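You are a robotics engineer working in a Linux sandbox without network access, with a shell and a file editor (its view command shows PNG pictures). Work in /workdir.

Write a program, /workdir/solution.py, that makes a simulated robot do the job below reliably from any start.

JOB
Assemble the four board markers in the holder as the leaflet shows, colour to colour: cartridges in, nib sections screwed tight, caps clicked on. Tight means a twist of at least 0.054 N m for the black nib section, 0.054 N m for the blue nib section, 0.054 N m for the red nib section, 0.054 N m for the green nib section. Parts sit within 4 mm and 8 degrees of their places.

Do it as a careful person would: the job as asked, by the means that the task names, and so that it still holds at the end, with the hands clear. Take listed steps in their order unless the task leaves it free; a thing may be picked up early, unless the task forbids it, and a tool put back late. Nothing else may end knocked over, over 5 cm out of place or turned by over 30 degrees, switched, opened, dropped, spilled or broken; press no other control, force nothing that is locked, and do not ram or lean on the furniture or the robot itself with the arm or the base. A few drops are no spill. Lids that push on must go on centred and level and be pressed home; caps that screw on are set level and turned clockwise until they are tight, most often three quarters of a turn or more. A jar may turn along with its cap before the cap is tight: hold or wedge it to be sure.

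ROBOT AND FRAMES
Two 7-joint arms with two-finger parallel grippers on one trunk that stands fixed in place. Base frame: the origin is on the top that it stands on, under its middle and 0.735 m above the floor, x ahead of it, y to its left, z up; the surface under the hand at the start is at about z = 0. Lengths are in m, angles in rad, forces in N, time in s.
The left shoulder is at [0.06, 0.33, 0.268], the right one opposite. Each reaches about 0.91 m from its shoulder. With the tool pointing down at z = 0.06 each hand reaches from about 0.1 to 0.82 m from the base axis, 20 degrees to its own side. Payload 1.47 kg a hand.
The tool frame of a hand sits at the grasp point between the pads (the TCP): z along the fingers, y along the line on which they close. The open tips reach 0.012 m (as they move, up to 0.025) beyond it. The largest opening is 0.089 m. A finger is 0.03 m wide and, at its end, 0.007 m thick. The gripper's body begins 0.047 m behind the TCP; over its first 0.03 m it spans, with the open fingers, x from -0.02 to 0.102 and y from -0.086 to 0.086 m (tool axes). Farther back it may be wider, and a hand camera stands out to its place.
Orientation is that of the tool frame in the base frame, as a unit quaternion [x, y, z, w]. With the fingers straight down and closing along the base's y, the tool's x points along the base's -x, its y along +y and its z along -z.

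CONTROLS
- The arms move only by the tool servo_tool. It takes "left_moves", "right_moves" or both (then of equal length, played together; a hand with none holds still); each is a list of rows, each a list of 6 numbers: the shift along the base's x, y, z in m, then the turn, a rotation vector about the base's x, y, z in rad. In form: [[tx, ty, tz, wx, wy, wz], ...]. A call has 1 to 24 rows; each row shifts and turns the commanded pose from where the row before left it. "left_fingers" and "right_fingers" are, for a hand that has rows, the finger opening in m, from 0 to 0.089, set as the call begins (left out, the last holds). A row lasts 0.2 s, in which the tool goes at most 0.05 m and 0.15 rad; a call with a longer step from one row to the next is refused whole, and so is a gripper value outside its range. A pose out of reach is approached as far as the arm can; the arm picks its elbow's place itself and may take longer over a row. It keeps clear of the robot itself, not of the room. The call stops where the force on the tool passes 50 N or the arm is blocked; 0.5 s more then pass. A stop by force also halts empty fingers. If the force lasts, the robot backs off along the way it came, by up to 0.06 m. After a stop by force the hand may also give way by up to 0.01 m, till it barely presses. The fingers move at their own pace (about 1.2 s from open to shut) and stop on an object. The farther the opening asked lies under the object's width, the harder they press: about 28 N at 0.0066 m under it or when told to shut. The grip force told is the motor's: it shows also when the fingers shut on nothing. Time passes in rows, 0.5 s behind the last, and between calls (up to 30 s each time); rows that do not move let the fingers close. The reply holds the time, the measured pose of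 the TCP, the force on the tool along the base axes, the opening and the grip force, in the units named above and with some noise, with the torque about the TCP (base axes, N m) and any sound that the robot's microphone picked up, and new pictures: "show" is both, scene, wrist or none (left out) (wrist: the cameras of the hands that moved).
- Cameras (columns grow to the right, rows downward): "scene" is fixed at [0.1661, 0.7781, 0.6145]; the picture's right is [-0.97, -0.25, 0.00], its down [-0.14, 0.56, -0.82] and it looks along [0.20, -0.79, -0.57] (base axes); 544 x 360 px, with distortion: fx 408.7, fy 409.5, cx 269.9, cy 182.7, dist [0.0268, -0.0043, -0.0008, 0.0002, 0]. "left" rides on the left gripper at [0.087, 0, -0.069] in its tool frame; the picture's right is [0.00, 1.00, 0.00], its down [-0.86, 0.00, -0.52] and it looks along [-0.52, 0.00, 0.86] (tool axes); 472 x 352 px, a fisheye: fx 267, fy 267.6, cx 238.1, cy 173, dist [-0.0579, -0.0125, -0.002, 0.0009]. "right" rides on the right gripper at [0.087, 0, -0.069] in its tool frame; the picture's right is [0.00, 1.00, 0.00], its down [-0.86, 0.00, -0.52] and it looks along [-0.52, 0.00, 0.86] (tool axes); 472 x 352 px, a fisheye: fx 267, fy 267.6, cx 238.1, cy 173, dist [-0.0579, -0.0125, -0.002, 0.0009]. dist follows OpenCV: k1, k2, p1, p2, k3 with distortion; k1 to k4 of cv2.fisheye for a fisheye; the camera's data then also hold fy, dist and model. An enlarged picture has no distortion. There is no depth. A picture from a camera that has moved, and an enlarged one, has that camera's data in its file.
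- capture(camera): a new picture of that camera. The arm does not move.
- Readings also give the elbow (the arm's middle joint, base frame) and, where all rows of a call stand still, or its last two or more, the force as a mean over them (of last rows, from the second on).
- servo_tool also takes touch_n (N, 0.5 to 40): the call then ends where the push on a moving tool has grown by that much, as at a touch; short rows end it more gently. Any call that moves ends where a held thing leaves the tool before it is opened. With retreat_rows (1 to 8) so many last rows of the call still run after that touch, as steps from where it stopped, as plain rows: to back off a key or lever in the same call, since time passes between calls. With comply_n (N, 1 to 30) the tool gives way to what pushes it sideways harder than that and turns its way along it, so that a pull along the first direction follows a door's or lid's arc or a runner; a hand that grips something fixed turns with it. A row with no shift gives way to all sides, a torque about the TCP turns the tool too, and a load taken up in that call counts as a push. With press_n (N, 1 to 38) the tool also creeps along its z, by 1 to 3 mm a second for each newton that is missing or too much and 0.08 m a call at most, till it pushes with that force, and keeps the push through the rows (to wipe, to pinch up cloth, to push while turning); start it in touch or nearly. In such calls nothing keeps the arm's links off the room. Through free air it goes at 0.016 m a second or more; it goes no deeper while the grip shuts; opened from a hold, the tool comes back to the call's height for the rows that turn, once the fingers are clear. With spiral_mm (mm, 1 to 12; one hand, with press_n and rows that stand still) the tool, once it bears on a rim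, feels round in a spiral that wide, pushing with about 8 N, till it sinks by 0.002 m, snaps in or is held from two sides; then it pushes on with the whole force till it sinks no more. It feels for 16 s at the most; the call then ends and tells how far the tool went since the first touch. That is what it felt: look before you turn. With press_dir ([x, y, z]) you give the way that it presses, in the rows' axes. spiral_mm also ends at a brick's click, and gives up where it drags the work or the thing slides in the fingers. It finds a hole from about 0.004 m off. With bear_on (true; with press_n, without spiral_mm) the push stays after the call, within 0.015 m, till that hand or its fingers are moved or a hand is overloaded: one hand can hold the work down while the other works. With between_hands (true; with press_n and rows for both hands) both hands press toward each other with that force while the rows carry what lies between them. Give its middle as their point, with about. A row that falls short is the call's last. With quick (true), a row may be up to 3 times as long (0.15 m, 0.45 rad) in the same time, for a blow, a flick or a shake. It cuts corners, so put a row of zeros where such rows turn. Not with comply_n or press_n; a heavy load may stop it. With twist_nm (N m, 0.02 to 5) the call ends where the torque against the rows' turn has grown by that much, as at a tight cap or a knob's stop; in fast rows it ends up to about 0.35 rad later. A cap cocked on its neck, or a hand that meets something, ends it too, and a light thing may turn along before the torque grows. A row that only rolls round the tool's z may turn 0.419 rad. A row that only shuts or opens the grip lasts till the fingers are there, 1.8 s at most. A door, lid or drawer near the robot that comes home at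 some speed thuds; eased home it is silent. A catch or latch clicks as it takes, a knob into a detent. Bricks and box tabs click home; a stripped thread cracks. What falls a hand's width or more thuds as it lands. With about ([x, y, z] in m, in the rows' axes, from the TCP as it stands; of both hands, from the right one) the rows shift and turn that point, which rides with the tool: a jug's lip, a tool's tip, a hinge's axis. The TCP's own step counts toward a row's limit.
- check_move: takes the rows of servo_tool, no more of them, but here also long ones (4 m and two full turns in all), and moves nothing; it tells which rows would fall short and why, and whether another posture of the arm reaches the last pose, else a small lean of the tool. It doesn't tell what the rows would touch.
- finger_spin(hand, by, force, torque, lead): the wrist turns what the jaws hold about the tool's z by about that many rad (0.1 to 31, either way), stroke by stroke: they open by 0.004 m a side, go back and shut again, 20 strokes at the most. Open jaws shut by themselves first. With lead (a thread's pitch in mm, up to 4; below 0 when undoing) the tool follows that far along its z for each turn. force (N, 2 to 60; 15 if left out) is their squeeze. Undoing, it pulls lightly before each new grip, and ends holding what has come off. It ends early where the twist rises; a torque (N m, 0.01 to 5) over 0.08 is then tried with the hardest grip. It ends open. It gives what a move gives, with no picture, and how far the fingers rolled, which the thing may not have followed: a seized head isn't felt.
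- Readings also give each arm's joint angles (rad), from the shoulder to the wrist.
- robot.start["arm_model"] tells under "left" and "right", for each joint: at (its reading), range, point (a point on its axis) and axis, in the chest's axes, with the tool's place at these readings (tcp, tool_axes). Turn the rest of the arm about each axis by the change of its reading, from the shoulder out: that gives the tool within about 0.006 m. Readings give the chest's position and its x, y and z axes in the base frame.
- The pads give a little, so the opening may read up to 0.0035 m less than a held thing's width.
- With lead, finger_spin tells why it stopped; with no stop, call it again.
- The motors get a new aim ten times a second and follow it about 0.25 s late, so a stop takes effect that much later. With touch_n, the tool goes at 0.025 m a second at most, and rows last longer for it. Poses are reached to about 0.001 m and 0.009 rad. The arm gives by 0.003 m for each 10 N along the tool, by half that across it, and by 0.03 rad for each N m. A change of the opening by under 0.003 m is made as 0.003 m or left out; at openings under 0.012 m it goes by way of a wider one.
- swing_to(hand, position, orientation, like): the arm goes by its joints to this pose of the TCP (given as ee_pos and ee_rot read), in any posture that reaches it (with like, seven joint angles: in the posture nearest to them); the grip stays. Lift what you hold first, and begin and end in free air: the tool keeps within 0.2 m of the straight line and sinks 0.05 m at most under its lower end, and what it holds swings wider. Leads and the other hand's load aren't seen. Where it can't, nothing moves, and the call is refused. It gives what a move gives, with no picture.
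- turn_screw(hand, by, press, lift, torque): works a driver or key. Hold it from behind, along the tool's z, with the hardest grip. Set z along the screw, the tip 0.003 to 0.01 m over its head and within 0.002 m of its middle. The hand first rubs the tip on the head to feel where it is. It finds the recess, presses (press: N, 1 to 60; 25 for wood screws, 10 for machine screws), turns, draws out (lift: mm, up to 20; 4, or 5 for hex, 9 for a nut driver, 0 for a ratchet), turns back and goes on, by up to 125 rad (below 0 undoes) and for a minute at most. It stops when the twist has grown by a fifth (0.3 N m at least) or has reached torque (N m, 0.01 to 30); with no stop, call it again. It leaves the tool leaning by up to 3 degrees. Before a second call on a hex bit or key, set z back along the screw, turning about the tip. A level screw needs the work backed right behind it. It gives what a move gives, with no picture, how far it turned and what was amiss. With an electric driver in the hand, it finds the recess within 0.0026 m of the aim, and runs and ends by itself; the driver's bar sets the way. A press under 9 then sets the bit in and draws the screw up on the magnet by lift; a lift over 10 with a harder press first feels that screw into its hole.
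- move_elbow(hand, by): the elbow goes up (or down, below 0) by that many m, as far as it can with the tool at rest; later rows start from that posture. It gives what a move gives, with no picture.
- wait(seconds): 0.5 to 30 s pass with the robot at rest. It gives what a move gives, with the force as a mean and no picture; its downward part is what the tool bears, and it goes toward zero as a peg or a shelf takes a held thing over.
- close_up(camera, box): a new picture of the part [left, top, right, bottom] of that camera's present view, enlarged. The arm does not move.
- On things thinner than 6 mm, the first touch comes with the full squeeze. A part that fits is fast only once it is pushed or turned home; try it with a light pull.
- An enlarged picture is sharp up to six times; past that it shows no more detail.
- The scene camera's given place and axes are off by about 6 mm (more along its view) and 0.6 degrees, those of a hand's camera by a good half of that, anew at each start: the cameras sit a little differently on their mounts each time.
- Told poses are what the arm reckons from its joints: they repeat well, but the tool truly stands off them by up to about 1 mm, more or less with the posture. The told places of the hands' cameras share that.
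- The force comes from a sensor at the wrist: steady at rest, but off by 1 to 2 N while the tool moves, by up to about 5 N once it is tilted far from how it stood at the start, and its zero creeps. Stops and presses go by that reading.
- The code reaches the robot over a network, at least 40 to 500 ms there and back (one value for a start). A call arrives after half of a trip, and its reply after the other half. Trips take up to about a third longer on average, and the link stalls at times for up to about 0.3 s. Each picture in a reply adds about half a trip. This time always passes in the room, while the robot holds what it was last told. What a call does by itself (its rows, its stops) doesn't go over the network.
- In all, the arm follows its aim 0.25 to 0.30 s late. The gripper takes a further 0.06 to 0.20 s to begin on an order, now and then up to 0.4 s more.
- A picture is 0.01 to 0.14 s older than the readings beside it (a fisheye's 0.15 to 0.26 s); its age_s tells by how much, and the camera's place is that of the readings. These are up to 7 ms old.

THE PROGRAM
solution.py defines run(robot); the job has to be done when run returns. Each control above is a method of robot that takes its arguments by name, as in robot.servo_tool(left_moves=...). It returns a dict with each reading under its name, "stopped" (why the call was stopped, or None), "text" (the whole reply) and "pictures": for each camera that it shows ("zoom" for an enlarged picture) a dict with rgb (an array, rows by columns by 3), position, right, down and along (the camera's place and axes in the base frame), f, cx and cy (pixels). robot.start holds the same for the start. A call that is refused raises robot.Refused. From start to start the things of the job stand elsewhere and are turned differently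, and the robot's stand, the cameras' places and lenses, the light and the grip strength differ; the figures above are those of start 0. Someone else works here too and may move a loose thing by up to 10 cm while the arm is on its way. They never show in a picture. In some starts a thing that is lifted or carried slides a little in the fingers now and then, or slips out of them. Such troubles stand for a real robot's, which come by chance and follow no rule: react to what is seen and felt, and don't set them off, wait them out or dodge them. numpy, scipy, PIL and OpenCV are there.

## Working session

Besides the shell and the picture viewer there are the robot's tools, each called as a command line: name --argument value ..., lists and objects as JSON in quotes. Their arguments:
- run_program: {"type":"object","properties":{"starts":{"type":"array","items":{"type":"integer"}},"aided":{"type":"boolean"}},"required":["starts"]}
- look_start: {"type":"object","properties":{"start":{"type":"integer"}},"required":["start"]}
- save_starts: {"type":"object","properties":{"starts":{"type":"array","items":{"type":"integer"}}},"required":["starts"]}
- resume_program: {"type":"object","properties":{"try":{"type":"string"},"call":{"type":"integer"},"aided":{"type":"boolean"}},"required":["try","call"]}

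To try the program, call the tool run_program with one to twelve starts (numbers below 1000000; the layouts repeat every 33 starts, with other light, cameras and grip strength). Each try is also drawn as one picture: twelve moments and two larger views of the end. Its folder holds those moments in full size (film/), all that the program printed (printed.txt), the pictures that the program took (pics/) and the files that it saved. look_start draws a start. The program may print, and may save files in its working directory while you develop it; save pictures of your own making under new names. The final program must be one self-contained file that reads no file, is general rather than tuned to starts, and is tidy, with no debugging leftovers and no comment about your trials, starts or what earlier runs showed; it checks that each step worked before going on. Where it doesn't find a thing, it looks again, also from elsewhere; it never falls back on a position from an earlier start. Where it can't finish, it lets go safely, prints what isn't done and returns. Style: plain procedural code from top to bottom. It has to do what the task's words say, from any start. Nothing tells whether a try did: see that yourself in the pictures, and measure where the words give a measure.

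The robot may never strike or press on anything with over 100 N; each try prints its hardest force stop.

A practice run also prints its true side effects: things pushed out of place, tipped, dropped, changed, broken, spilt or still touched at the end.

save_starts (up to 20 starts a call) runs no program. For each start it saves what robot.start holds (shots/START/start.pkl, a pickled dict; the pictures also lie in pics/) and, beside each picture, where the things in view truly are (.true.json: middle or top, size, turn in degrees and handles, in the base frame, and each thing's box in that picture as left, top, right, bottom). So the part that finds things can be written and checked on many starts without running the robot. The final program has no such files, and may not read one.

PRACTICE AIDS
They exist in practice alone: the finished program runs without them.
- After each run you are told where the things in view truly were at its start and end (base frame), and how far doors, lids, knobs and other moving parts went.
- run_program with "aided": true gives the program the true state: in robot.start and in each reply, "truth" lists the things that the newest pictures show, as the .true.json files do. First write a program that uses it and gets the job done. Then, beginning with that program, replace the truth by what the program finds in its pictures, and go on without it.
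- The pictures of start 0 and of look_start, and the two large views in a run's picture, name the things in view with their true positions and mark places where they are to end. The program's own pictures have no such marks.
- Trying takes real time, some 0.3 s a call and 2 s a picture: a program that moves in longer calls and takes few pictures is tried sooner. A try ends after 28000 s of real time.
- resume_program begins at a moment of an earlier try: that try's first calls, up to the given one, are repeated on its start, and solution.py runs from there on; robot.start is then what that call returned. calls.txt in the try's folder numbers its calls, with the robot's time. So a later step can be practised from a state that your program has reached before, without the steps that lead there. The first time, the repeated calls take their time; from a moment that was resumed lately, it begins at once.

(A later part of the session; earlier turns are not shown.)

```bash
cd /workdir; cat src/50_find.py src/55_search.py src/60_plan.py
```

```text
# ---------------------------------------------------------------- finding things
GOOD_MATCH = 0.45
FAIR_MATCH = 0.3


def spots(views, colour, height, count):
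    """The places at a height where the views agree on a small patch of the colour, the clearest first."""
    x, y = np.meshgrid(np.arange(-0.08, 0.64, 0.003), np.arange(-0.3, 0.82, 0.003))
    grid = np.stack([x, y, np.full(x.shape, height)], 2)
    values = np.array([sample(view, colour, grid) for view in views])
    seen = np.isfinite(values).sum(0)
    shared = np.where(seen > 1, np.nansum(values, 0) - np.nan_to_num(values).max(0) / 2, 0) / np.maximum(seen - 0.5, 1)
    patch = ndimage.gaussian_filter(shared, 1.5) - ndimage.gaussian_filter(shared, 7)
    peaks = (patch == ndimage.maximum_filter(patch, 7)) & (patch > 0.1)
    places = grid[peaks][np.argsort(-patch[peaks])]
    return [place for place in places if len(showing(views, place)) > 1][:count]


def find_holder(views):
    """The holder's pose and the colours of its holes, found by its red tag, or None."""
    guesses = []
    axes = np.repeat(turn_about(2, np.arange(180) * np.pi / 90), 4, 0)
    for tag in spots(views, 'red', 0.037, 8):
        tops = tag - (axes @ np.tile([[[x], [TAG_PLACE], [0]] for x in HOLE_PLACES], (180, 1, 1)))[:, :, 0]
        scores = holder_match(showing(views, tag), tops, axes, coarse=True)
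        guesses += [(scores[i], dict(top=tops[i], axes=axes[i])) for i in np.argsort(-scores)[:2]]
    found = []
    for _, holder in sorted(guesses, key=lambda guess: -guess[0])[:4]:
        near = showing(views, holder['top']) or views
        holder = fit_holder(holder, near, (0.003, 0.003, 0.004, 0.03))
        tags = holder['top'] + np.array([[x, TAG_PLACE, 0] for x in HOLE_PLACES]) @ holder['axes'].T
        looks = np.nansum([[sample(view, colour, tags[None])[0] for colour in COLOURS] for view in views], 0)
        order = max(itertools.permutations(range(4)), key=lambda slots: looks[range(4), slots].sum())
        if holder['match'] > GOOD_MATCH and looks[range(4), order].min() > 0.5:
            found.append(dict(holder, holes={colour: HOLE_PLACES[slot] for colour, slot in zip(COLOURS, order)}))
    return max(found, key=lambda holder: holder['match'], default=None)


def resting_axes(kind):
    """Groups of the directions that a part's axis may have at rest, each with the height of its spot."""
    spot, dip = SHAPES[kind]['spot'], SHAPES[kind]['dip']
    lying = np.array([heading(a) * np.cos(dip) - UP * np.sin(dip) for a in np.arange(24) * np.pi / 12])
    groups = [(lying, radius_of(kind) - spot * np.sin(dip) / 2), (UP[None], spot + 0.003)]
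    return groups + [(-UP[None], spot)] if kind == 'cap' else groups


def turned_round(part):
    """A lying part's pose with its ends swapped."""
    axis = part['axis'] * [-1, -1, 1 if part['kind'] == 'nib' else -1]
    return dict(part, axis=axis, base=part['base'] + (part['axis'] - axis) * 0.019)


def refit(part, views, shift=0.002):
    """A resting part's pose from views from several sides."""
    axes = frame(UP, part['axis'])
    lying = abs(part['axis'][2]) < 0.7
    guesses = [part, turned_round(part)] if lying and part['kind'] == 'nib' else [part]
    spread = (shift, shift, shift, 0.02, 0.06, 0.15) if lying else (shift, shift, 0.002, 0.01, 0.01, 0)
    part = max((fit_part(guess, views, axes, spread) for guess in guesses), key=lambda fit: fit['match'])
    if part['kind'] == 'cap' and right_way_round(part, views) < 0:
        part = turned_round(part)
    return fit_part(part, views, axes, np.array(spread) / 2)


def find_parts(views, names, solids):
    """The poses of those of the named parts that the views show outside the solids."""
    x, y = np.meshgrid(*[np.linspace(-0.008, 0.008, 5)] * 2)
    shifts = np.stack([x.ravel(), y.ravel(), 0 * x.ravel()], 1)
    candidates = []
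    for kind, colour in names:
        part, guesses = dict(kind=kind, colour=colour), []
        for directions, height in resting_axes(kind):
            axes = np.repeat(directions, len(shifts), 0)
            places = [place for place in spots(views, colour, height + 0.005, 60)
                      if gap_to(solids, place[None], 0.0) > 0][:16 if colour == 'black' else 6]
            for place in places:
                bases = place + np.tile(shifts, (len(directions), 1)) - axes * SHAPES[kind]['spot']
                scores = part_match(part, showing(views, place), bases, axes, coarse=True)
                guesses.append((scores.max(), place, dict(part, base=bases[scores.argmax()], axis=axes[scores.argmax()])))
        guesses.sort(key=lambda guess: -guess[0])
        candidates += [refit(guess, showing(views, place), 0.003) for score, place, guess in guesses[:4] if score > 0.2]
    found = {}
    for part in sorted(candidates, key=lambda part: -part['match']):
        name = part['kind'], part['colour']
        taken = [solid for other in found.values() for solid in part_solids(other)]
        spot = part['base'] + part['axis'] * SHAPES[part['kind']]['spot']
        if name not in found and part['match'] > FAIR_MATCH and gap_to(taken + solids, spot[None], 0.002) > 0:
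            found[name] = part
    return found


def locate_board(parts):
    """The board's middle and axes, from the row in which barrels and cartridges stand in their racks, or None."""
    rods = np.array([part['base'] * [1, 1, 0] for part in parts.values() if part['axis'][2] > 0.9])
    board, most = None, 5
    for (left, right), slot in itertools.product(itertools.permutations(rods, 2), RACK_SLOTS):
        if left[1] - right[1] > 0.24:
            axes = frame(UP, np.cross(left - right, UP))
            apart = rods[:, None] - left - np.outer(RACK_SLOTS - slot, axes[:, 1])
            misses = np.linalg.norm(apart, axis=2)
            count = np.maximum(0, 1 - (misses / 0.006) ** 2).sum()
            if count > most:
                board, most = (left + apart[misses < 0.006].mean(0) - axes @ [RACK_PLACE, slot, 0], axes), count
    return board


def at_rest(part):
    """A loose part's pose with the height and slope that the board or the table gives it, where that is plain."""
    kind, (middle, axes) = part['kind'], world['board']
    lying, dip = abs(part['axis'][2]) < 0.7, SHAPES[kind]['dip']
    ends = part['base'] + np.outer([0, 0.8 * length_of(kind)], part['axis'])
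    outside = (np.abs((ends - middle) @ axes) - BOARD_HALF)[:, :2].max(1)
    if outside.max() > -0.002 and outside.min() < 0.011:
        return part
    axis = unit(part['axis'] * [1, 1, 0]) * np.cos(dip) - UP * np.sin(dip) if lying else UP * np.sign(part['axis'][2])
    base = middle_of(part) - axis * length_of(kind) / 2
    height = BOARD_TOP * (outside.max() < 0) + (radius_of(kind) if lying else length_of(kind) * (axis[2] < 0))
    return dict(part, axis=axis, base=np.r_[base[:2], height]) if abs(base[2] - height) < 0.004 else part


def locate_leaflet(views):
    """The foot and axes of the leaflet, by the grey panel on it; if that isn't seen, a pose that keeps well off it."""
    middle, axes = world['board']
    foot, lean = middle + axes[:, 0] * 0.171, turn_about(1, LEAFLET_LEAN)
    edges = [([0, y, u], [0, 0, way]) for y in np.linspace(-0.19, -0.06, 12) for u, way in ((0.049, -1), (0.091, 1))]
    edges += [([0, y, u], [0, way, 0]) for u in np.linspace(0.052, 0.088, 8) for y, way in ((-0.195, -1), (-0.057, 1))]
    points, ways = np.moveaxis(np.array(edges), 1, 0) @ (axes @ lean).T
    near = showing(views, foot + points.mean(0)) or views

    def score(offsets, widths=(0.001, 0.003)):
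        moved = foot + offsets[:, None, :2] @ axes.T[:2] + points + offsets[:, None, 2:] * np.cross(UP, points)
        return agreement([rise(view, 'pale', moved, ways[None], widths) for view in near])

    grid = np.array(list(itertools.product(np.arange(-0.05, 0.07, 0.005), np.arange(-0.07, 0.07, 0.005), [0])))
    rough = grid[np.argmax(score(grid, (0.004,)))]
    offset = rough + climb(lambda offsets: score(rough + offsets), np.array([0.003, 0.003, 0.02]))
    if score(offset[None])[0] < 0.3:
        return foot - axes[:, 0] * 0.03, axes
    return foot + axes[:, :2] @ offset[:2], turn_about(2, offset[2]) @ axes
# ---------------------------------------------------------------- searching the table
SURVEYS = ([(0.44, -0.03), (0.16, -0.03), (0.16, 0.25), (0.44, 0.25), (0.44, 0.53), (0.16, 0.53)],
           [(0.25, 0.68), (0.47, 0.66), (0.5, 0.39), (0.3, 0.39), (0.06, 0.16), (0.3, 0.11), (0.5, 0.11), (0.33, -0.17)])


def calibrate(hand):
    """Measures where the hand's camera really sits, by its own fingers against the table."""
    set_fingers(hand, 0.04)
    for ahead in (0.3, 0.22, 0.38):
        views = []
        for posture in viewpoints(hand, np.array([ahead, SHOULDER[hand][1] * 0.35, 0]), 0.45, 2, 0.12):
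            if go_to(hand, posture):
                p, R = tool_pose(hand)
                views.append(close_up(hand, p + R @ [0.01, 0, 0.015], 0.04, masked=False))
        offset, match = camera_offset(views) if views else (None, 0)
        if match > 0.6:
            world['lens'][hand]['eye'] = CAMERA_PLACE + offset
            return True
    return False


def aim_cameras(views):
    """Corrects the cameras' axes, in the views as well, by the holder as they show it from several sides."""
    for hand in HANDS:
        own = [view for view in views if view['hand'] == hand]
        near, lens = showing(own, world['holder']['top']), world['lens'][hand]
        if len(near) > 2:
            turn = camera_turn(world['holder'], near)
            lens.update(eye=turn @ lens['eye'], axes=turn @ lens['axes'])
            for view in own:
                view.update(eye=view['p'] + view['R'] @ lens['eye'], axes=view['R'] @ lens['axes'])


def survey(places):
    return [view for x, y in places for view in look_round(np.array([x, y, 0.02]))]


def note_holder(holder):
    """Takes over a new pose of the holder; what is set in it goes along."""
    world['holder'] = holder
    for name, part in world['parts'].items():
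        if 'sunk' in part:
            note_seated(name, part['sunk'])


def note_seated(name, sunk=0.0):
    seat = seat_pose(name)
    world['parts'][name] = dict(seat, base=seat['base'] - UP * sunk, sunk=sunk)


def look_for_holder():
    """Finds the holder anew, first round its last place and then everywhere."""
    views = look_round(world['holder']['top'], 0.45, 0.2)
    for places in SURVEYS + ([],):
        holder = find_holder(views) if len(views) > 1 else None
        if holder:
            if np.linalg.norm(holder['top'] - world['holder']['top']) > 0.02:
                views += look_round(holder['top'], 0.4, 0.13)
            note_holder(fit_holder(holder, showing(views, holder['top']) or views, (0.001, 0.001, 0.001, 0.005)))
            return True
        views += survey(places)
    return False


def confirm(part):
    """Looks closely at what seems to be a loose part, and notes it if it is."""
    views = look_round(middle_of(part), 0.34, 0.07)
    if len(views) > 1:
        part = refit(part, views)
    if part['match'] < (GOOD_MATCH if length_of(part['kind']) < 0.05 else 0.36):
        return False
    world['parts'][part['kind'], part['colour']] = at_rest(part)
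    return True


def note_parts(names, views):
    """Notes those of the parts that the views show and a close look confirms; tells whether all are now known."""
    mistaken = []
    for _ in range(3):
        missing = [name for name in names if name not in world['parts']]
        found = find_parts(views, missing, room_solids() + robot_solids('left') + thing_solids() + mistaken)
        wrong = [part for part in found.values() if not confirm(part)]
        if not wrong:
            break
        mistaken += [solid for part in wrong for solid in part_solids(part)]
    return all(name in world['parts'] for name in names)


def look_for(name, place):
    """Finds a part anew, first round the place where it was last and then everywhere."""
    world['parts'].pop(name, None)
    if note_parts([name], look_round(np.r_[place[:2], 0.02], 0.42, 0.17)):
        return True
    return any(note_parts([name], survey(places)) for places in SURVEYS)


def take_stock():
    """Finds the holder, the board, the leaflet and all parts; tells whether it did."""
    names, views = list(itertools.product(KINDS, COLOURS)), []
    for places in SURVEYS:
        views += survey(places)
        if 'holder' not in world:
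            holder = find_holder(views)
            if not holder:
                continue
            world['holder'] = holder
            views += look_round(holder['top'], 0.36, 0.11)
            aim_cameras(views)
            world['holder'] = fit_holder(holder, showing(views, holder['top']), (0.001, 0.001, 0.001, 0.005))
        if 'board' not in world:
            rods = find_parts(views, names[:8], robot_solids('left') + [holder_solid()])
            board = locate_board(rods)
            if not board:
                continue
            world['board'] = board
            world['leaflet'] = locate_leaflet(views)
            slots = board[0] + np.array([[RACK_PLACE, slot, 0] for slot in RACK_SLOTS]) @ board[1].T
            world['parts'] = {name: at_rest(rod) for name, rod in rods.items() if rod['axis'][2] > 0.9
                              and np.linalg.norm(slots - rod['base'] * [1, 1, 0], axis=1).min() < 0.005}
        if note_parts(names[:8], views) & note_parts(names[8:], views):
            return True
    return False
# ---------------------------------------------------------------- planning how to take and put a part
EASY = 13.5


def side_grips(kind, slant, side, depth, shifts):
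    """A part's poses in the tool frame when the pads hold it by its sides, each with the cost of that grip.

    The tool's z is slanted from the part's axis, the camera is on one side or the other, the leading corner of the
    pads reaches beyond the axis by the depth, and the pads are shifted along the axis. With the pads below their
    proper stretch, the part can be moved but not set in.
    """
    tip, (first, last) = fingertip(2 * radius_of(kind)), SHAPES[kind]['grip']
    axis = np.array([side * np.sin(slant), 0, -np.cos(slant)])
    beyond = np.array([side * np.cos(slant), 0, np.sin(slant)])
    corner = np.array([0.015 * side * (1 if slant < 1.6 else -1), 0, tip])
    line = corner - depth * beyond + np.outer(np.arange(-0.05, 0.05, 0.0002), axis)
    on_pad = line[(np.abs(line[:, 0]) <= 0.015) & (np.abs(line[:, 2] - tip + 0.019) <= 0.019)]
    loads = []
    for shift in shifts:
        held = min(first + shift + len(on_pad) * 0.0002, last) - max(first + shift, first)
        if held > 0.005:
            cost = 0.03 / min(held, 0.02) + 0.008 / min(depth, 0.008) + 30 * abs(shift) + 0.3 * (side > 0)
            loads.append(dict(kind=kind, base=on_pad[0] - axis * (first + shift), axis=axis, width=2 * radius_of(kind),
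                              cost=cost + slant * (length_of(kind) > 0.05), fits=shift >= 0))
    return loads


def grips(part):
    """The ways to hold a part. A cap can also be moved by its ends."""
    kind, lying = part['kind'], abs(part['axis'][2]) < 0.7
    depths, shifts = (np.arange(0.003, 0.0095, 0.001), np.arange(-6, 7) * 0.004) if lying else ([0.015], [0])
    loads = [load for slant, side, depth in itertools.product(np.radians(np.arange(0, 140, 15)), (-1, 1), depths)
             for load in side_grips(kind, slant, side, depth, shifts)]
    if kind == 'cap':
        loads += [dict(kind=kind, base=np.array([x, -length_of(kind) / 2, fingertip(length_of(kind)) - depth]),
                       axis=np.array([0, 1.0, 0]), width=length_of(kind), cost=5 + 100 * abs(x) - 200 * depth, fits=False)
                  for x in np.arange(-2, 3) * 0.005 for depth in (0, 0.004, 0.008)]
    return [dict(load, colour=part['colour']) for load in loads]


def tool_axes_for(load, pose):
    """The tool's axes, with the jaws closing about level and the fingers not upward, that have the load at a pose."""
    R = (frame(pose['axis'], np.cross(UP, pose['axis']) + [1e-4, 0, 0]) @ turn_about(2, np.arange(24) * np.pi / 12)
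         @ frame(load['axis'], [0, 1, 0]).T)
    return R[(np.abs(R[:, 2, 1]) < 0.4) & (R[:, 2, 2] < 0.1)]


def room_for_fingers(opening, p, R, solids):
    """The gap round the open gripper at each pose; none where it would touch even what lies beneath it."""
    balls = gripper_balls(opening)
    centres, radii = placed(balls, p, R), balls[:, 3] + 0.003 * (balls[:, 3] > 0.015)
    room = np.where(gap_to(solids, centres, radii) > 0.0008, 0.0037, 0)
    if room.any():
        raised = (centres + 0.003 * upward(R)[:, None])[room > 0]
        room[room > 0] = np.minimum(gap_to(solids, raised, radii), 0.0037)
    return room


def stances(loads, pose):
    """The tool's poses and openings that have one of the loads at a pose, with room for the fingers, the best first."""
    solids = room_solids() + robot_solids('left') + thing_solids((pose['kind'], pose['colour'])) + part_solids(pose)
    found = []
    for width in {load['width'] for load in loads}:
        tried = [(load, R) for load in loads if load['width'] == width for R in tool_axes_for(load, pose)]
        if tried:
            R = np.array([R for _, R in tried])
            p = pose['base'] - np.array([R @ load['base'] for load, R in tried])
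            openings = width + np.array([0.016, 0.010, 0.006, 0.003])
            rooms = np.array([room_for_fingers(opening, p, R, solids) for opening in openings])
            found += [dict(load=tried[i][0], p=p[i], R=R[i], opening=openings[rooms[:, i].argmax()],
                           cost=tried[i][0]['cost'] + 0.005 / rooms[:, i].max() + 3 * abs(R[i, 2, 1]))
                      for i in np.flatnonzero(rooms.max(0) > 0.001)]
    return sorted(found, key=lambda stance: stance['cost'])


def with_posture(hand, stance):
    """The stance with the posture in free air above it from which the arm best comes down to it, or None."""
    balls, p, R = gripper_balls(stance['opening']), stance['p'], stance['R']
    solids = room_solids() + robot_solids(hand) + thing_solids((stance['load']['kind'], stance['load']['colour']))
    lift = way_up(np.vstack([balls, part_balls(stance['load'])]), p, R)
    q = inverse(hand, p, R)
    cost = strain(hand, q) + 0.1 * np.linalg.norm(q - reading(hand, 'joint angles'), axis=1)
    order = np.argsort(cost)
    for group in (order[:1], order[2:120:8]):
        if len(group):
            way, ok = slide(hand, q[group], lift)
            way = np.concatenate([q[None, group], way])
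            ok &= (arm_gap(hand, way.reshape(-1, 7), balls, solids).reshape(way.shape[:2]) > 0).all(0)
            if ok.any():
                return dict(stance, hand=hand, above=way[-1, ok][0],
                            cost=stance['cost'] + cost[group[ok][0]] + strain(hand, way[-1, ok])[0] + (hand == 'right'))
    return None


def cheapest(options):
    return min(filter(None, options), key=lambda option: option['cost'], default=None)


def best_stance(hand, load, pose):
    return cheapest(with_posture(hand, stance) for stance in stances([load], pose))


def ways_to_take(part, to_set_in):
    """The best stances that take a part, one for each hand and direction of the tool, the best first."""
    options = stances([load for load in grips(part) if load['fits'] or not to_set_in], part)
    directions = {}
    for stance in options if abs(part['axis'][2]) < 0.7 else options[:100]:
        directions.setdefault(tuple(stance['R'].round(1).ravel()), stance)
    found = [with_posture(hand, stance) for hand in HANDS for stance in directions.values()]
    return sorted(filter(None, found), key=lambda stance: stance['cost'])


def plan_move(takes, goal):
    """That one of the stances for taking a part which best lets the hand put it at the goal, or None."""
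    plans, tried = [], set()
    for take in takes:
        grip = take['hand'], *take['load']['axis']
        if grip not in tried and len(plans) < 4:
            tried.add(grip)
            put = best_stance(take['hand'], take['load'], goal)
            if put:
                plans.append(dict(take, cost=take['cost'] + put['cost']))
    return cheapest(plans)


def seat_pose(name):
    """Where a part stands once it is set in."""
    kind, colour = name
    holder = world['holder']
    foot = holder['top'] + holder['axes'][:, 0] * holder['holes'][colour] - UP * 2 * HOLDER_HALF[2]
    return dict(kind=kind, colour=colour, base=foot + UP * SHAPES[kind]['seat'], axis=UP)


def open_places(name):
    """Poses in which a part can lie in the open on the board, within easy reach, the best places first."""
    kind, colour = name
    middle, axes = world['board']
    grid = np.array([middle + axes @ [x, y, BOARD_TOP]
                     for x in np.arange(-0.12, 0.06, 0.02) for y in np.arange(-0.2, 0.21, 0.02)])
    room = np.array([gap_to(thing_solids(name), grid[:, None], radius) > 0 for radius in np.arange(0.02, 0.1, 0.01)]).sum(0)
    awkward = np.abs(np.linalg.norm(grid[:, :2] - SHOULDER['left'][:2], axis=1) - 0.33)
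    places = []
    for i in np.argsort(20 * awkward - room):
        if room[i] > 2 and all(np.linalg.norm(grid[i] - place) > 0.07 for place in places):
            places.append(grid[i])
    return [dict(kind=kind, colour=colour, axis=axis,
                 base=place + UP * radius_of(kind) - axis * [1, 1, 0] * length_of(kind) / 2)
            for place in places[:4] for axis in resting_axes(kind)[0][0][::3]]
```

```bash
cd /workdir; cat src/70_handle.py src/80_top.py src/90_job.py; cat dev/trace.py dev/resume.sh dev/build.sh
```

```text
# ---------------------------------------------------------------- taking and putting
def feel_to(hand, p, R, force=5, step=0.005):
    """Goes straight to a pose unless something is touched on the way, and tells how far off it ended."""
    servo_to(hand, p, R, step=step, touch_n=force)
    return np.linalg.norm(tool_pose(hand)[0] - p)


def still_held(hand):
    """Whether the hand has its load; a lost one is struck from what is held."""
    load = world['held'][hand]
    if load and abs(reading(hand, 'grip_width') - load['width']) > 0.004:
        world['held'][hand] = None
    return bool(world['held'][hand])


def let_go(hand, opening):
    set_fingers(hand, opening)
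    world['held'][hand] = None
    rise_clear(hand)


def see_again(hand, part):
    """A loose part's exact place as the hand sees it from just above, or None if it isn't there."""
    views = [close_up(hand, part['base'] + part['axis'] * SHAPES[part['kind']]['spot'] * 1.5, 0.05)]
    for shift, turn in ((0.003, 0.1), (0.001, 0.03)):
        part = fit_part(part, views, np.eye(3), (shift, shift, 0, 0, 0, turn))
    return part if part['match'] > FAIR_MATCH else None


def take(stance):
    """Takes a part up into free air. Tells 'held', or that it is 'gone' from its place, or that the hand is 'blocked'."""
    hand, load, p, R = (stance[key] for key in ('hand', 'load', 'p', 'R'))
    name = load['kind'], load['colour']
    set_fingers(hand, stance['opening'])
    if not go_to(hand, stance['above']):
        return 'blocked'
    hover = upward(R) * 0.05
    if feel_to(hand, p + hover, R) > 0.005:
        return 'blocked'
    before, part = world['parts'][name], see_again(hand, world['parts'][name])
    if not part:
        return 'gone'
    world['parts'][name] = part
    R = turn_about(2, np.arcsin(np.cross(before['axis'], part['axis'])[2])) @ R
    p = part['base'] - R @ load['base']
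    if np.linalg.norm(p - stance['p']) > 0.006 or not settle_at(hand, p + hover, R):
        return 'blocked'
    if feel_to(hand, p + hover / 2, R, 3) > 0.003 or not settle_at(hand, p + hover / 2, R):
        return 'blocked'
    if feel_to(hand, p, R, 3, 0.003) > 0.0025:
        return 'blocked'
    set_fingers(hand, 0)
    p, R = tool_pose(hand)
    base = (part['base'] - p) @ R
    world['held'][hand] = dict(load, base=np.array([base[0], load['base'][1], base[2]]))
    if still_held(hand):
        servo(hand, upward(R) * 0.025, step=0.008)
        rise_clear(hand)
    if not still_held(hand):
        set_fingers(hand, stance['opening'])
        return 'gone'
    del world['parts'][name]
    return 'held'


def fit_in_hand(load, view):
    """The load's pose in the tool frame by the view: it may have slid along its axis and swung between the pads."""
    p, R = view['p'], view['R']
    part = in_base_frame(load, p, R)
    pivot = (np.array([0, 0, fingertip(load['width']) - 0.008]) - load['base']) @ load['axis']
    for spread in ((0.0003, 0.0005, 0.003, 0.04, 0.004, 0), (0.0003, 0.0003, 0.001, 0.015, 0.004, 0)):
        part = fit_part(part, [view], frame(part['axis'], R[:, 1]), spread, pivot)
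    if part['match'] < FAIR_MATCH:
        return load
    return dict(load, base=(part['base'] - p) @ R, axis=part['axis'] @ R)


def fit_target(name, view):
    """Where a part's seat is by the view of what it goes into or onto, or None if the view doesn't show that."""
    kind, colour = name
    seat = seat_pose(name)['base']
    if kind == 'barrel':
        holder = fit_holder(world['holder'], [view], (0.002, 0.002, 1e-6, 0.01))
        top, match = holder['top'] + holder['axes'][:, 0] * holder['holes'][colour], holder['match']
    else:
        below = world['parts']['nib' if kind == 'cap' else 'barrel', colour]
        sight = frame(middle_of(below) - view['eye'], view['R'][:, 1])
        below = fit_part(below, [view], sight, (0.002, 0.002, 0, 0, 0, 0.01))
        top, match = below['base'] + below['axis'] * length_of(below['kind']), below['match']
    return np.r_[top[:2], seat[2]] if match > FAIR_MATCH else None


def lower_in(hand, seat, R):
    """Lowers the load to its seat, feeling for the opening if it meets a rim; tells whether it stands there."""
    load = world['held'][hand]
    entry, p = SHAPES[load['kind']]['entry'], seat - R @ load['base']
    if not settle_at(hand, p + UP * (entry + 0.008), R):
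        return False
    for _ in range(3):
        height = tool_pose(hand)[0][2] - p[2]
        touched = servo(hand, -UP * (height + 0.006), step=0.002, touch_n=2)
        height = tool_pose(hand)[0][2] - p[2]
        if not (touched and still_held(hand)) or height > entry + 0.006:
            return False
        if height < 0.004:
            return True
        servo(hand, rows=4, press_n=4, spiral_mm=5, press_dir=[0, 0, -1])
        if tool_pose(hand)[0][2] - p[2] < 0.004:
            return still_held(hand)
        if tool_pose(hand)[0][2] - p[2] > height - 0.002:
            return False
    return False


def set_in(hand):
    """Sets the held part in its place in the holder and lets go of it; tells whether it did."""
    name = world['held'][hand]['kind'], world['held'][hand]['colour']
    holder_checked = False
    for attempt in range(5):
        stance = best_stance(hand, world['held'][hand], seat_pose(name))
        if not (stance and go_to(hand, stance['above']) and still_held(hand)):
            return False
        hover, seat = UP * (SHAPES[name[0]]['entry'] + 0.022), None
        if feel_to(hand, stance['p'] + hover, stance['R']) < 0.005 and still_held(hand):
            view = close_up(hand, seat_pose(name)['base'] + hover, 0.08)
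            load = world['held'][hand] = fit_in_hand(world['held'][hand], view)
            seat = fit_target(name, view)
            if seat is None and holder_checked:
                seat = seat_pose(name)['base']
            R = turn_between(stance['R'] @ load['axis'], UP) @ stance['R']
            if seat is not None and angle_between(R[:, 2], stance['R'][:, 2]) < 0.15 and lower_in(hand, seat, R):
                let_go(hand, stance['opening'])
                note_seated(name)
                return True
        rise_clear(hand)
        if not still_held(hand):
            return False
        if seat is None or attempt == 2:
            holder_checked = look_for_holder()
    return False


def lay_down(hand, goals):
    """Lays the held part down in the first of the poses that the hand can reach, and lets go of it there."""
    for goal in goals:
        stance = best_stance(hand, world['held'][hand], goal)
        if stance and go_to(hand, stance['above']) and still_held(hand):
            feel_to(hand, stance['p'] + UP * 0.01, stance['R'])
            feel_to(hand, stance['p'] - UP * 0.004, stance['R'], 2, 0.002)
            if tool_pose(hand)[0][2] < stance['p'][2] + 0.012:
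                let_go(hand, stance['opening'])
                return
            rise_clear(hand)
        if not still_held(hand):
            return


def good_places(take):
    """Open places where a part, taken so, can be laid down such that it can then be set in with ease."""
    name, found = (take['load']['kind'], take['load']['colour']), []
    for goal in open_places(name):
        if len(found) < 2 and best_stance(take['hand'], take['load'], goal):
            plan = plan_move(ways_to_take(goal, True), seat_pose(name))
            if plan and plan['cost'] < EASY:
                found.append(goal)
    return found


def bring_in(name):
    """Takes a part to its place in the holder, by way of an open place if it lies badly; tells whether it is there."""
    for _ in range(8):
        part = world['parts'][name]
        stance, goals = plan_move(ways_to_take(part, True), seat_pose(name)), []
        if not stance or stance['cost'] > EASY:
            for other in ways_to_take(part, False)[:3]:
                goals = good_places(other) if not stance or other['cost'] < stance['cost'] - 7 else []
                if goals:
                    stance = other
                    break
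        if not stance:
            return False
        hand, place = stance['hand'], middle_of(part)
        outcome = take(stance)
        if outcome == 'held':
            if not goals and set_in(hand):
                return True
            if still_held(hand):
                lay_down(hand, goals + open_places(name))
            if still_held(hand):
                return False
            place = tool_pose(hand)[0]
        rise_clear(hand)
        if not look_for(name, place):
            return False
    return False
# ---------------------------------------------------------------- working on a marker from above
TWIST = 0.09


def stance_on_top(part, opening):
    """The best stance with the fingers straight down over a seated part, with the rolls that are free there."""
    load = dict(part, base=UP * (fingertip(opening) + NIB_SHOULDER), axis=-UP)
    options = []
    for hand, azimuth in itertools.product(HANDS, np.arange(8) * np.pi / 4):
        R = frame(-UP, heading(azimuth))
        stance = with_posture(hand, dict(load=load, p=part['base'] - R @ load['base'], R=R, opening=opening, cost=0))
        if stance:
            low = slide(hand, stance['above'][None], stance['p'] - forward(hand, stance['above'])['p'][0])[0][-1, 0]
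            rolls = np.linspace(-4, 4, 81)
            q = low + np.outer(rolls * np.sign(forward(hand, low)['axes'][0, 6, 2]), np.eye(7)[6])
            solids = room_solids() + robot_solids(hand)
            free = (np.abs(q[:, 6]) < 2.1) & (arm_gap(hand, q, gripper_balls(opening), solids) > 0.015)
            if free[40]:
                stretch = rolls[ndimage.label(free)[0] == ndimage.label(free)[0][40]]
                options.append(dict(stance, rolls=(stretch[0], stretch[-1]),
                                    cost=stance['cost'] - 0.5 * np.ptp(stretch) + 0.2 * abs(stretch.mean())))
    return cheapest(options)


def roll_to(stance, roll, p, **options):
    """Takes the tool to a place, and rolls it the direct way to an angle that is counted from the stance."""
    here, R = tool_pose(stance['hand'])
    now = np.arctan2(*(R @ stance['R'].T)[[1, 0], 0])
    now += 2 * np.pi * np.round((np.mean(stance['rolls']) - now) / (2 * np.pi))
    servo(stance['hand'], p - here, UP * (roll - now), turn_step=0.14 if np.linalg.norm(p - here) > 0.003 else 0.4, **options)
    return settle_at(stance['hand'], p, turn_about(2, roll) @ stance['R'])


def look_down_on(stance, part):
    """A seated part's pose as the hand sees it from above in two rolls, or None if it isn't there."""
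    hover, middle = stance['p'] + UP * 0.055, np.mean(stance['rolls'])
    if feel_to(stance['hand'], hover, tool_pose(stance['hand'])[1]) > 0.005:
        return None
    views = []
    for roll in np.clip([middle - 1.1, middle + 1.1], *stance['rolls']):
        roll_to(stance, roll, hover)
        views.append(close_up(stance['hand'], middle_of(part), 0.04))
    for shift, turn in ((0.002, 0.03), (0.0007, 0.015)):
        part = fit_part(part, views, np.eye(3), (shift, shift, shift, turn, turn, 0))
    return part if part['match'] > FAIR_MATCH else None


def come_over(name, opening):
    """Brings a hand over a seated part; returns its stance and the part's exact pose, or None if it isn't there."""
    for attempt in range(2):
        stance = stance_on_top(world['parts'][name], opening)
        if stance:
            set_fingers(stance['hand'], opening)
            part = go_to(stance['hand'], stance['above']) and look_down_on(stance, world['parts'][name])
            if part:
                return stance, part
            rise_clear(stance['hand'])
        if attempt == 0:
            look_for_holder()
    return None


def bear_down(hand, p, force):
    """Builds up or eases off a push on what is under the tool, and keeps the tool over the place meanwhile."""
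    start = reading(hand, 'ft_force')[2]
    for push in np.linspace(start, force, int(abs(force - start) / 9) + 2)[1:].tolist() + [force]:
        servo(hand, (p - tool_pose(hand)[0]) * [1, 1, 0], rows=4, press_n=max(push, 1))


def stroke(stance, p, angle, force, **options):
    """Grips the nib section and turns it, clockwise for an angle above zero, while pressing it down.

    The push keeps the barrel from turning along. Tells whether the turn was stopped.
    """
    hand, middle = stance['hand'], np.mean(stance['rolls'])
    roll_to(stance, middle + angle / 2, p)
    set_fingers(hand, 0.008)
    bear_down(hand, p, force)
    stopped = servo(hand, turn=-UP * angle, press_n=force, **options)
    bear_down(hand, p, 1)
    set_fingers(hand, stance['opening'])
    return stopped


def screw_tight(name):
    """Screws a seated nib section down until the twist is reached. Tells 'done', 'failed' or that it is 'gone'."""
    found = come_over(name, 0.028)
    if not found:
        return 'gone'
    stance, nib = found
    hand, sweep = stance['hand'], np.ptp(stance['rolls'])
    tight = seat_pose(name)['base'][2] - THREAD_DEPTH
    for _ in range(3):
        top = nib['base'] + nib['axis'] * NIB_SHOULDER + UP * (fingertip(0) + 0.002)
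        depth = max(nib['base'][2] - tight, 0)
        settle_at(hand, top + UP * 0.035, tool_pose(hand)[1])
        if feel_to(hand, top, tool_pose(hand)[1], 3) > 0.003:
            break
        gained = 0
        while gained < depth + 0.001:
            stroke(stance, top - UP * min(gained, depth), sweep, 14 if gained else 6, turn_step=0.25)
            gained += 0.93 * THREAD_PITCH * sweep / (2 * np.pi)
        stops = 0
        for _ in range(5):
            if stops < 2:
                stops += bool(stroke(stance, top - UP * depth, min(sweep, 1.5), 32, turn_step=0.07, twist_nm=TWIST))
        nib = look_down_on(stance, world['parts'][name])
        if not nib:
            break
        if stops == 2 and nib['base'][2] < tight + 0.002:
            rise_clear(hand)
            note_seated(name, THREAD_DEPTH)
            return 'done'
    rise_clear(hand)
    return 'failed'


def click_on(name):
    """Presses a seated cap home with the shut fingers. Tells 'done', 'failed' or that it is 'gone'."""
    found = come_over(name, 0.028)
    if not found:
        return 'gone'
    stance, cap = found
    hand, R = stance['hand'], tool_pose(stance['hand'])[1]
    top = cap['base'] + cap['axis'] * length_of('cap') + UP * fingertip(0)
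    set_fingers(hand, 0)
    world['heard'] = ''
    if settle_at(hand, top + UP * 0.008, R):
        feel_to(hand, top - UP * 0.004, R, 2, 0.002)
        for force in (16, 30):
            if 'snap' not in world['heard']:
                bear_down(hand, top, force)
        bear_down(hand, top, 1)
    servo(hand, UP * 0.02)
    set_fingers(hand, stance['opening'])
    cap = look_down_on(stance, cap)
    rise_clear(hand)
    home = seat_pose(name)['base'][2] - CLICK_DEPTH
    if cap and cap['base'][2] < home + (0.003 if 'snap' in world['heard'] else 0.001):
        note_seated(name, CLICK_DEPTH)
        return 'done'
    return 'failed' if cap else 'gone'
# ---------------------------------------------------------------- the job
def fit_in(name):
    """Brings one part in and, if it is a nib section or a cap, fastens it; tells whether that worked."""
    fasten = {'nib': screw_tight, 'cap': click_on}.get(name[0])
    for _ in range(3):
        if 'sunk' not in world['parts'][name] and not bring_in(name):
            return False
        outcome = fasten(name) if fasten else 'done'
        if outcome == 'done':
            return True
        if outcome == 'gone' and not look_for(name, world['parts'][name]['base']):
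            return False
    return False


def assemble():
    """Does the steps in the leaflet's order, and returns those that are not done."""
    steps = list(itertools.product(KINDS, COLOURS))
    for hand in HANDS:
        servo(hand, UP * max(0.001, 0.34 - tool_pose(hand)[0][2]), step=0.04)
    if calibrate('right') and calibrate('left') and take_stock():
        while steps and fit_in(steps[0]):
            steps.pop(0)
    return steps


def run(robot):
    world.update(robot=robot, reading=robot.start, heard='', parts={}, held=dict.fromkeys(HANDS),
                 chance=np.random.default_rng(0))
    world['lens'] = {hand: read_lens(hand) for hand in HANDS}
    undone = assemble()
    for hand in HANDS:
        rise_clear(hand)
        park(hand)
    if undone:
        print('Not done:', ', '.join(f'{colour} {kind}' for kind, colour in undone))
    else:
        print('All four markers are assembled.')
# ---- development tracing (not part of the final program)
import pickle, time, traceback, base64, zlib
np.set_printoptions(precision=4, suppress=True, linewidth=200)
_T = dict(n=0, truth={}, t=0, depth=0, tiles=[], log=[], t0=time.time(), last=None)
_TN = {'barrel': 'barrel', 'cartridge': 'ink cartridge', 'nib': 'nib section', 'cap': 'marker cap'}
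def _say(*a): print(f"[{_T['n']} {_T['t']:.0f}s]" + ' ' * _T['depth'], *a, flush=True)
def _mm(v): return '(' + ' '.join(f'{x*1e3:.1f}' for x in v) + ')'
class _Proxy:
    def __init__(s, r): s.r = r; s.start = r.start; s.Refused = r.Refused
    def __getattr__(s, k):
        def f(**a):
            try: r = getattr(s.r, k)(**a)
            except s.Refused as e:
                _T['n'] += 1; _say('REFUSED', k, str(e)[:200]); raise
            _T['n'] += 1; _T['t'] = r.get('t', _T['t'])
            if k == 'close_up': _T['truth'] = {t['name']: t for t in r.get('truth', [])}
            ex = [l for l in r['text'].split('\n') if l and not l.startswith(('left_', 'right_', 'chest', 't:', 'left joints', 'right joints', 'stopped in row'))] if k != 'close_up' else []
            h = a.get('hand') or ('left' if 'left_moves' in a else 'right')
            if k != 'close_up':
                rows = a.get(h + '_moves')
                _T['log'].append(f"{_T['n']} {_T['t']:.1f} {k} {h} " + (f"{len(rows)}x{_mm(np.sum(rows, 0)[:3])}{np.sum(rows, 0)[3:].round(2)} " if rows else '')
                    + str({x: y for x, y in a.items() if 'moves' not in x and x not in ('hand', 'position', 'orientation', 'like')})
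                    + f" -> {_mm(r[h + '_ee_pos'])} F{r[h + '_ft_force']} T{r[h + '_wrist_torque'][2]} w{r[h + '_grip_width']} q{np.round(r[h + '_joint angles'], 2).tolist()} {r['stopped'] or ''} {ex or ''}")
            if r.get('stopped') and 'touch_n' not in a and 'twist_nm' not in a and 'spiral_mm' not in a or ex or 'spiral_mm' in a: _say('  !', k, (r['stopped'] or '')[:110], ' | '.join(ex)[:200])
            return r
        return f
def _err(part):
    t = _T['truth'].get(part['colour'] + ' ' + _TN[part['kind']])
    return f"err{_mm(middle_of(part) - t['centre'])} tilt{t['tilt']}" if t else ''
def _tile(view, parts, label):
    im = ((view['rgb'] / 255.) ** .75 * 255).astype('uint8').copy()
    for part in parts:
        sh = SHAPES[part['kind']]
        P, _ = part_edges(sh['coloured'] + sh['white'] + (sh['lower'] if 'width' in part else []), view['eye'], part['base'][None], part['axis'][None])
        for a in pixels_of(view, P[0]): cv2.circle(im, tuple(np.clip(a, -999, 999).round().astype(int).tolist()), 1, (255, 255, 0), -1)
    im = cv2.resize(im, (320, 320), interpolation=cv2.INTER_AREA); cv2.putText(im, f"{_T['n']} {label}", (3, 14), 0, .45, (255, 0, 255), 1)
    _T['tiles'].append(im)
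def _wrap(name, before=None, after=None):
    f = globals()[name]
    def g(*a, **k):
        if before: before(*a, **k)
        _T['depth'] += 1
        try: r = f(*a, **k)
        finally: _T['depth'] -= 1
        if after: after(r, *a, **k)
        return r
    globals()[name] = g
def _state():
    return {k: v for k, v in world.items() if k not in ('robot', 'reading')}
def _check(*a):
    _T.setdefault('states', {})[_T['n']] = pickle.dumps(_state())
def _st(P):
    l = P['load']; return f"{P['hand']} b{np.degrees(np.arctan2(l['axis'][0], -l['axis'][2])):.0f}{'E' if l['axis'][1] else ''} open+{(P['opening'] - l['width']) * 1e3:.0f} roll{P['R'][2, 1]:.1f} grip{l['cost']:.1f} cost{P['cost']:.1f}"
_fp = fit_part
def fit_part(*a, **k):
    _T['last'] = _fp(*a, **k); _T['views'] = a[1]; return _T['last']
def _keep(tag): _T.setdefault('kept', []).append((_T['n'], tag, _T['last'], [{k: v for k, v in w.items() if k not in COLOURS + ('light', 'pale')} for w in _T['views']], _T['truth']))
_wrap('calibrate', after=lambda r, h: _say('calibrate', h, r, _mm(world['lens'][h]['eye'] - CAMERA_PLACE)))
_wrap('take_stock', after=lambda r: _say('stock', r, 'holder', world.get('holder', {}).get('match'), 'missing', [n for n in itertools.product(KINDS, COLOURS) if n not in world['parts']], [round(float(p['match']), 2) for p in world['parts'].values()]))
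_wrap('confirm', after=lambda r, p: (_say('confirm', p['colour'], p['kind'], r, f"{p['match']:.2f}->{_T['last']['match']:.2f}", _mm(middle_of(_T['last'])), _err(_T['last'])), r or _tile(_T['views'][0], [_T['last']], 'rejected')))
_wrap('fit_in', before=lambda n: (_check(), _say('==', *n)), after=lambda r, n: r or _say('FAILED', *n))
_wrap('take', before=lambda s: _say('take', _st(s)), after=lambda r, s: r == 'held' or _say('TAKE', r))
_wrap('see_again', after=lambda r, h, p: (_say('see', f"{_T['last']['match']:.2f}", 'moved', _mm(middle_of(_T['last']) - middle_of(p)), _err(_T['last'])), _tile(_T['views'][0], [_T['last']], 'see'), _keep('see')))
def _fih(r, l, v):
    _T['hand'] = _T['last']; _keep('hand')
    _say('in hand', f"{_T['last']['match']:.2f}", 'base', _mm(r['base'] - l['base']), f"turn {np.cross(l['axis'], r['axis'])[1]:.3f}", _err(_T['last']))
_wrap('fit_in_hand', after=_fih)
_wrap('fit_target', after=lambda r, n, v: (_say('target', '' if n[0] == 'barrel' else f"{_T['last']['match']:.2f} " + _err(_T['last']), None if r is None else _mm(r - seat_pose(n)['base'])), _tile(v, [_T['hand'], _T['last']], 'aim'), _keep('target')))
_wrap('lower_in', after=lambda r, h, s, R: _say('lower_in' if r else 'LOWER_IN FAILED', _mm(in_base_frame(world['held'][h], *tool_pose(h))['base'] - s) if world['held'][h] else 'lost'))
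_wrap('look_down_on', after=lambda r, s, p: (_say('top', f"{_T['last']['match']:.2f}", _mm(_T['last']['base'] - seat_pose((p['kind'], p['colour']))['base']), _T['last']['axis'][:2].round(3), _err(_T['last']), 'rolls', np.round(s['rolls'], 1), s['hand']), _tile(_T['views'][0], [_T['last']], 'top'), _keep('top')))
_wrap('look_for', before=lambda n, p: _say('LOOK_FOR', *n), after=lambda r, n, p: r or _say('NOT FOUND'))
_wrap('look_for_holder', before=lambda: _say('LOOK_FOR_HOLDER', _mm(world['holder']['top'])), after=lambda r: _say('holder', r, _mm(world['holder']['top'])))
_wrap('lay_down', before=lambda h, g: _say('LAY_DOWN'))
_wrap('travel', after=lambda r, *a: r or _say('TRAVEL FAILED'))
_wrap('screw_tight', before=_check, after=lambda r, n: _say('screw', r))
_wrap('click_on', before=_check, after=lambda r, n: _say('click', r))
_wrap('stroke', after=lambda r, s, p, a, f, **k: f > 20 and _say('stroke', f, 'stopped' if r else 'free'))
def _dump():
    open('log.txt', 'w').write('\n'.join(_T['log']) + '\n')
    pickle.dump(_T.get('states'), open('states.pkl', 'wb'))
    if KEEP: pickle.dump(_T.get('kept'), open('kept.pkl', 'wb'))
    t = _T['tiles']
    for i in range(0, len(t), 20):
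        s = t[i:i + 20]; s = s + [s[0] * 0] * (-len(s) % 5)
        cv2.imwrite(f'sheet{i // 20}.jpg', np.vstack([np.hstack(s[j:j + 5]) for j in range(0, len(s), 5)])[:, :, ::-1])
    _say('real', round(time.time() - _T['t0']))
KEEP = True
RESUME = None
_run = run
def run(robot):
    try:
        if RESUME:
            _T['n'] = RESUME[0]; world.update(pickle.loads(zlib.decompress(base64.b64decode(RESUME[1]))), robot=_Proxy(robot), reading=robot.start)
            resumed()
        else: _run(_Proxy(robot))
    except Exception: traceback.print_exc(file=__import__('sys').stdout)
    _dump()
def resumed():
    for n in itertools.product(KINDS, COLOURS):
        done = world['parts'][n].get('sunk')
        if (done is None or n[0] in ('nib', 'cap') and not done) and not fit_in(n): break
#!/bin/bash
# dev/resume.sh runs/NNN_startS call [extra.py]: builds solution.py to resume from a saved state
cd /workdir; python3 - "$1" "$2" <<'P'
import sys,pickle,zlib,base64
S=pickle.load(open(sys.argv[1]+'/states.pkl','rb')); n=int(sys.argv[2]); assert n in S,list(S)
open('tmp/res.py','w').write(f"RESUME = ({n}, {base64.b64encode(zlib.compress(S[n])).decode()!r})\n")
P
dev/build.sh dev/trace.py tmp/res.py $3
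#!/bin/bash
# dev/build.sh [extra files]: src/*.py (+ extras, appended) -> solution.py
cd /workdir; python3 - "$@" <<'P'
import sys,glob
parts=[open(f).read().strip('\n') for f in sorted(glob.glob('src/*.py'))+sys.argv[1:]]
open('solution.py','w').write('\n\n\n'.join(parts)+'\n')
P
python3 -c "import ast;ast.parse(open('/workdir/solution.py').read())"
```

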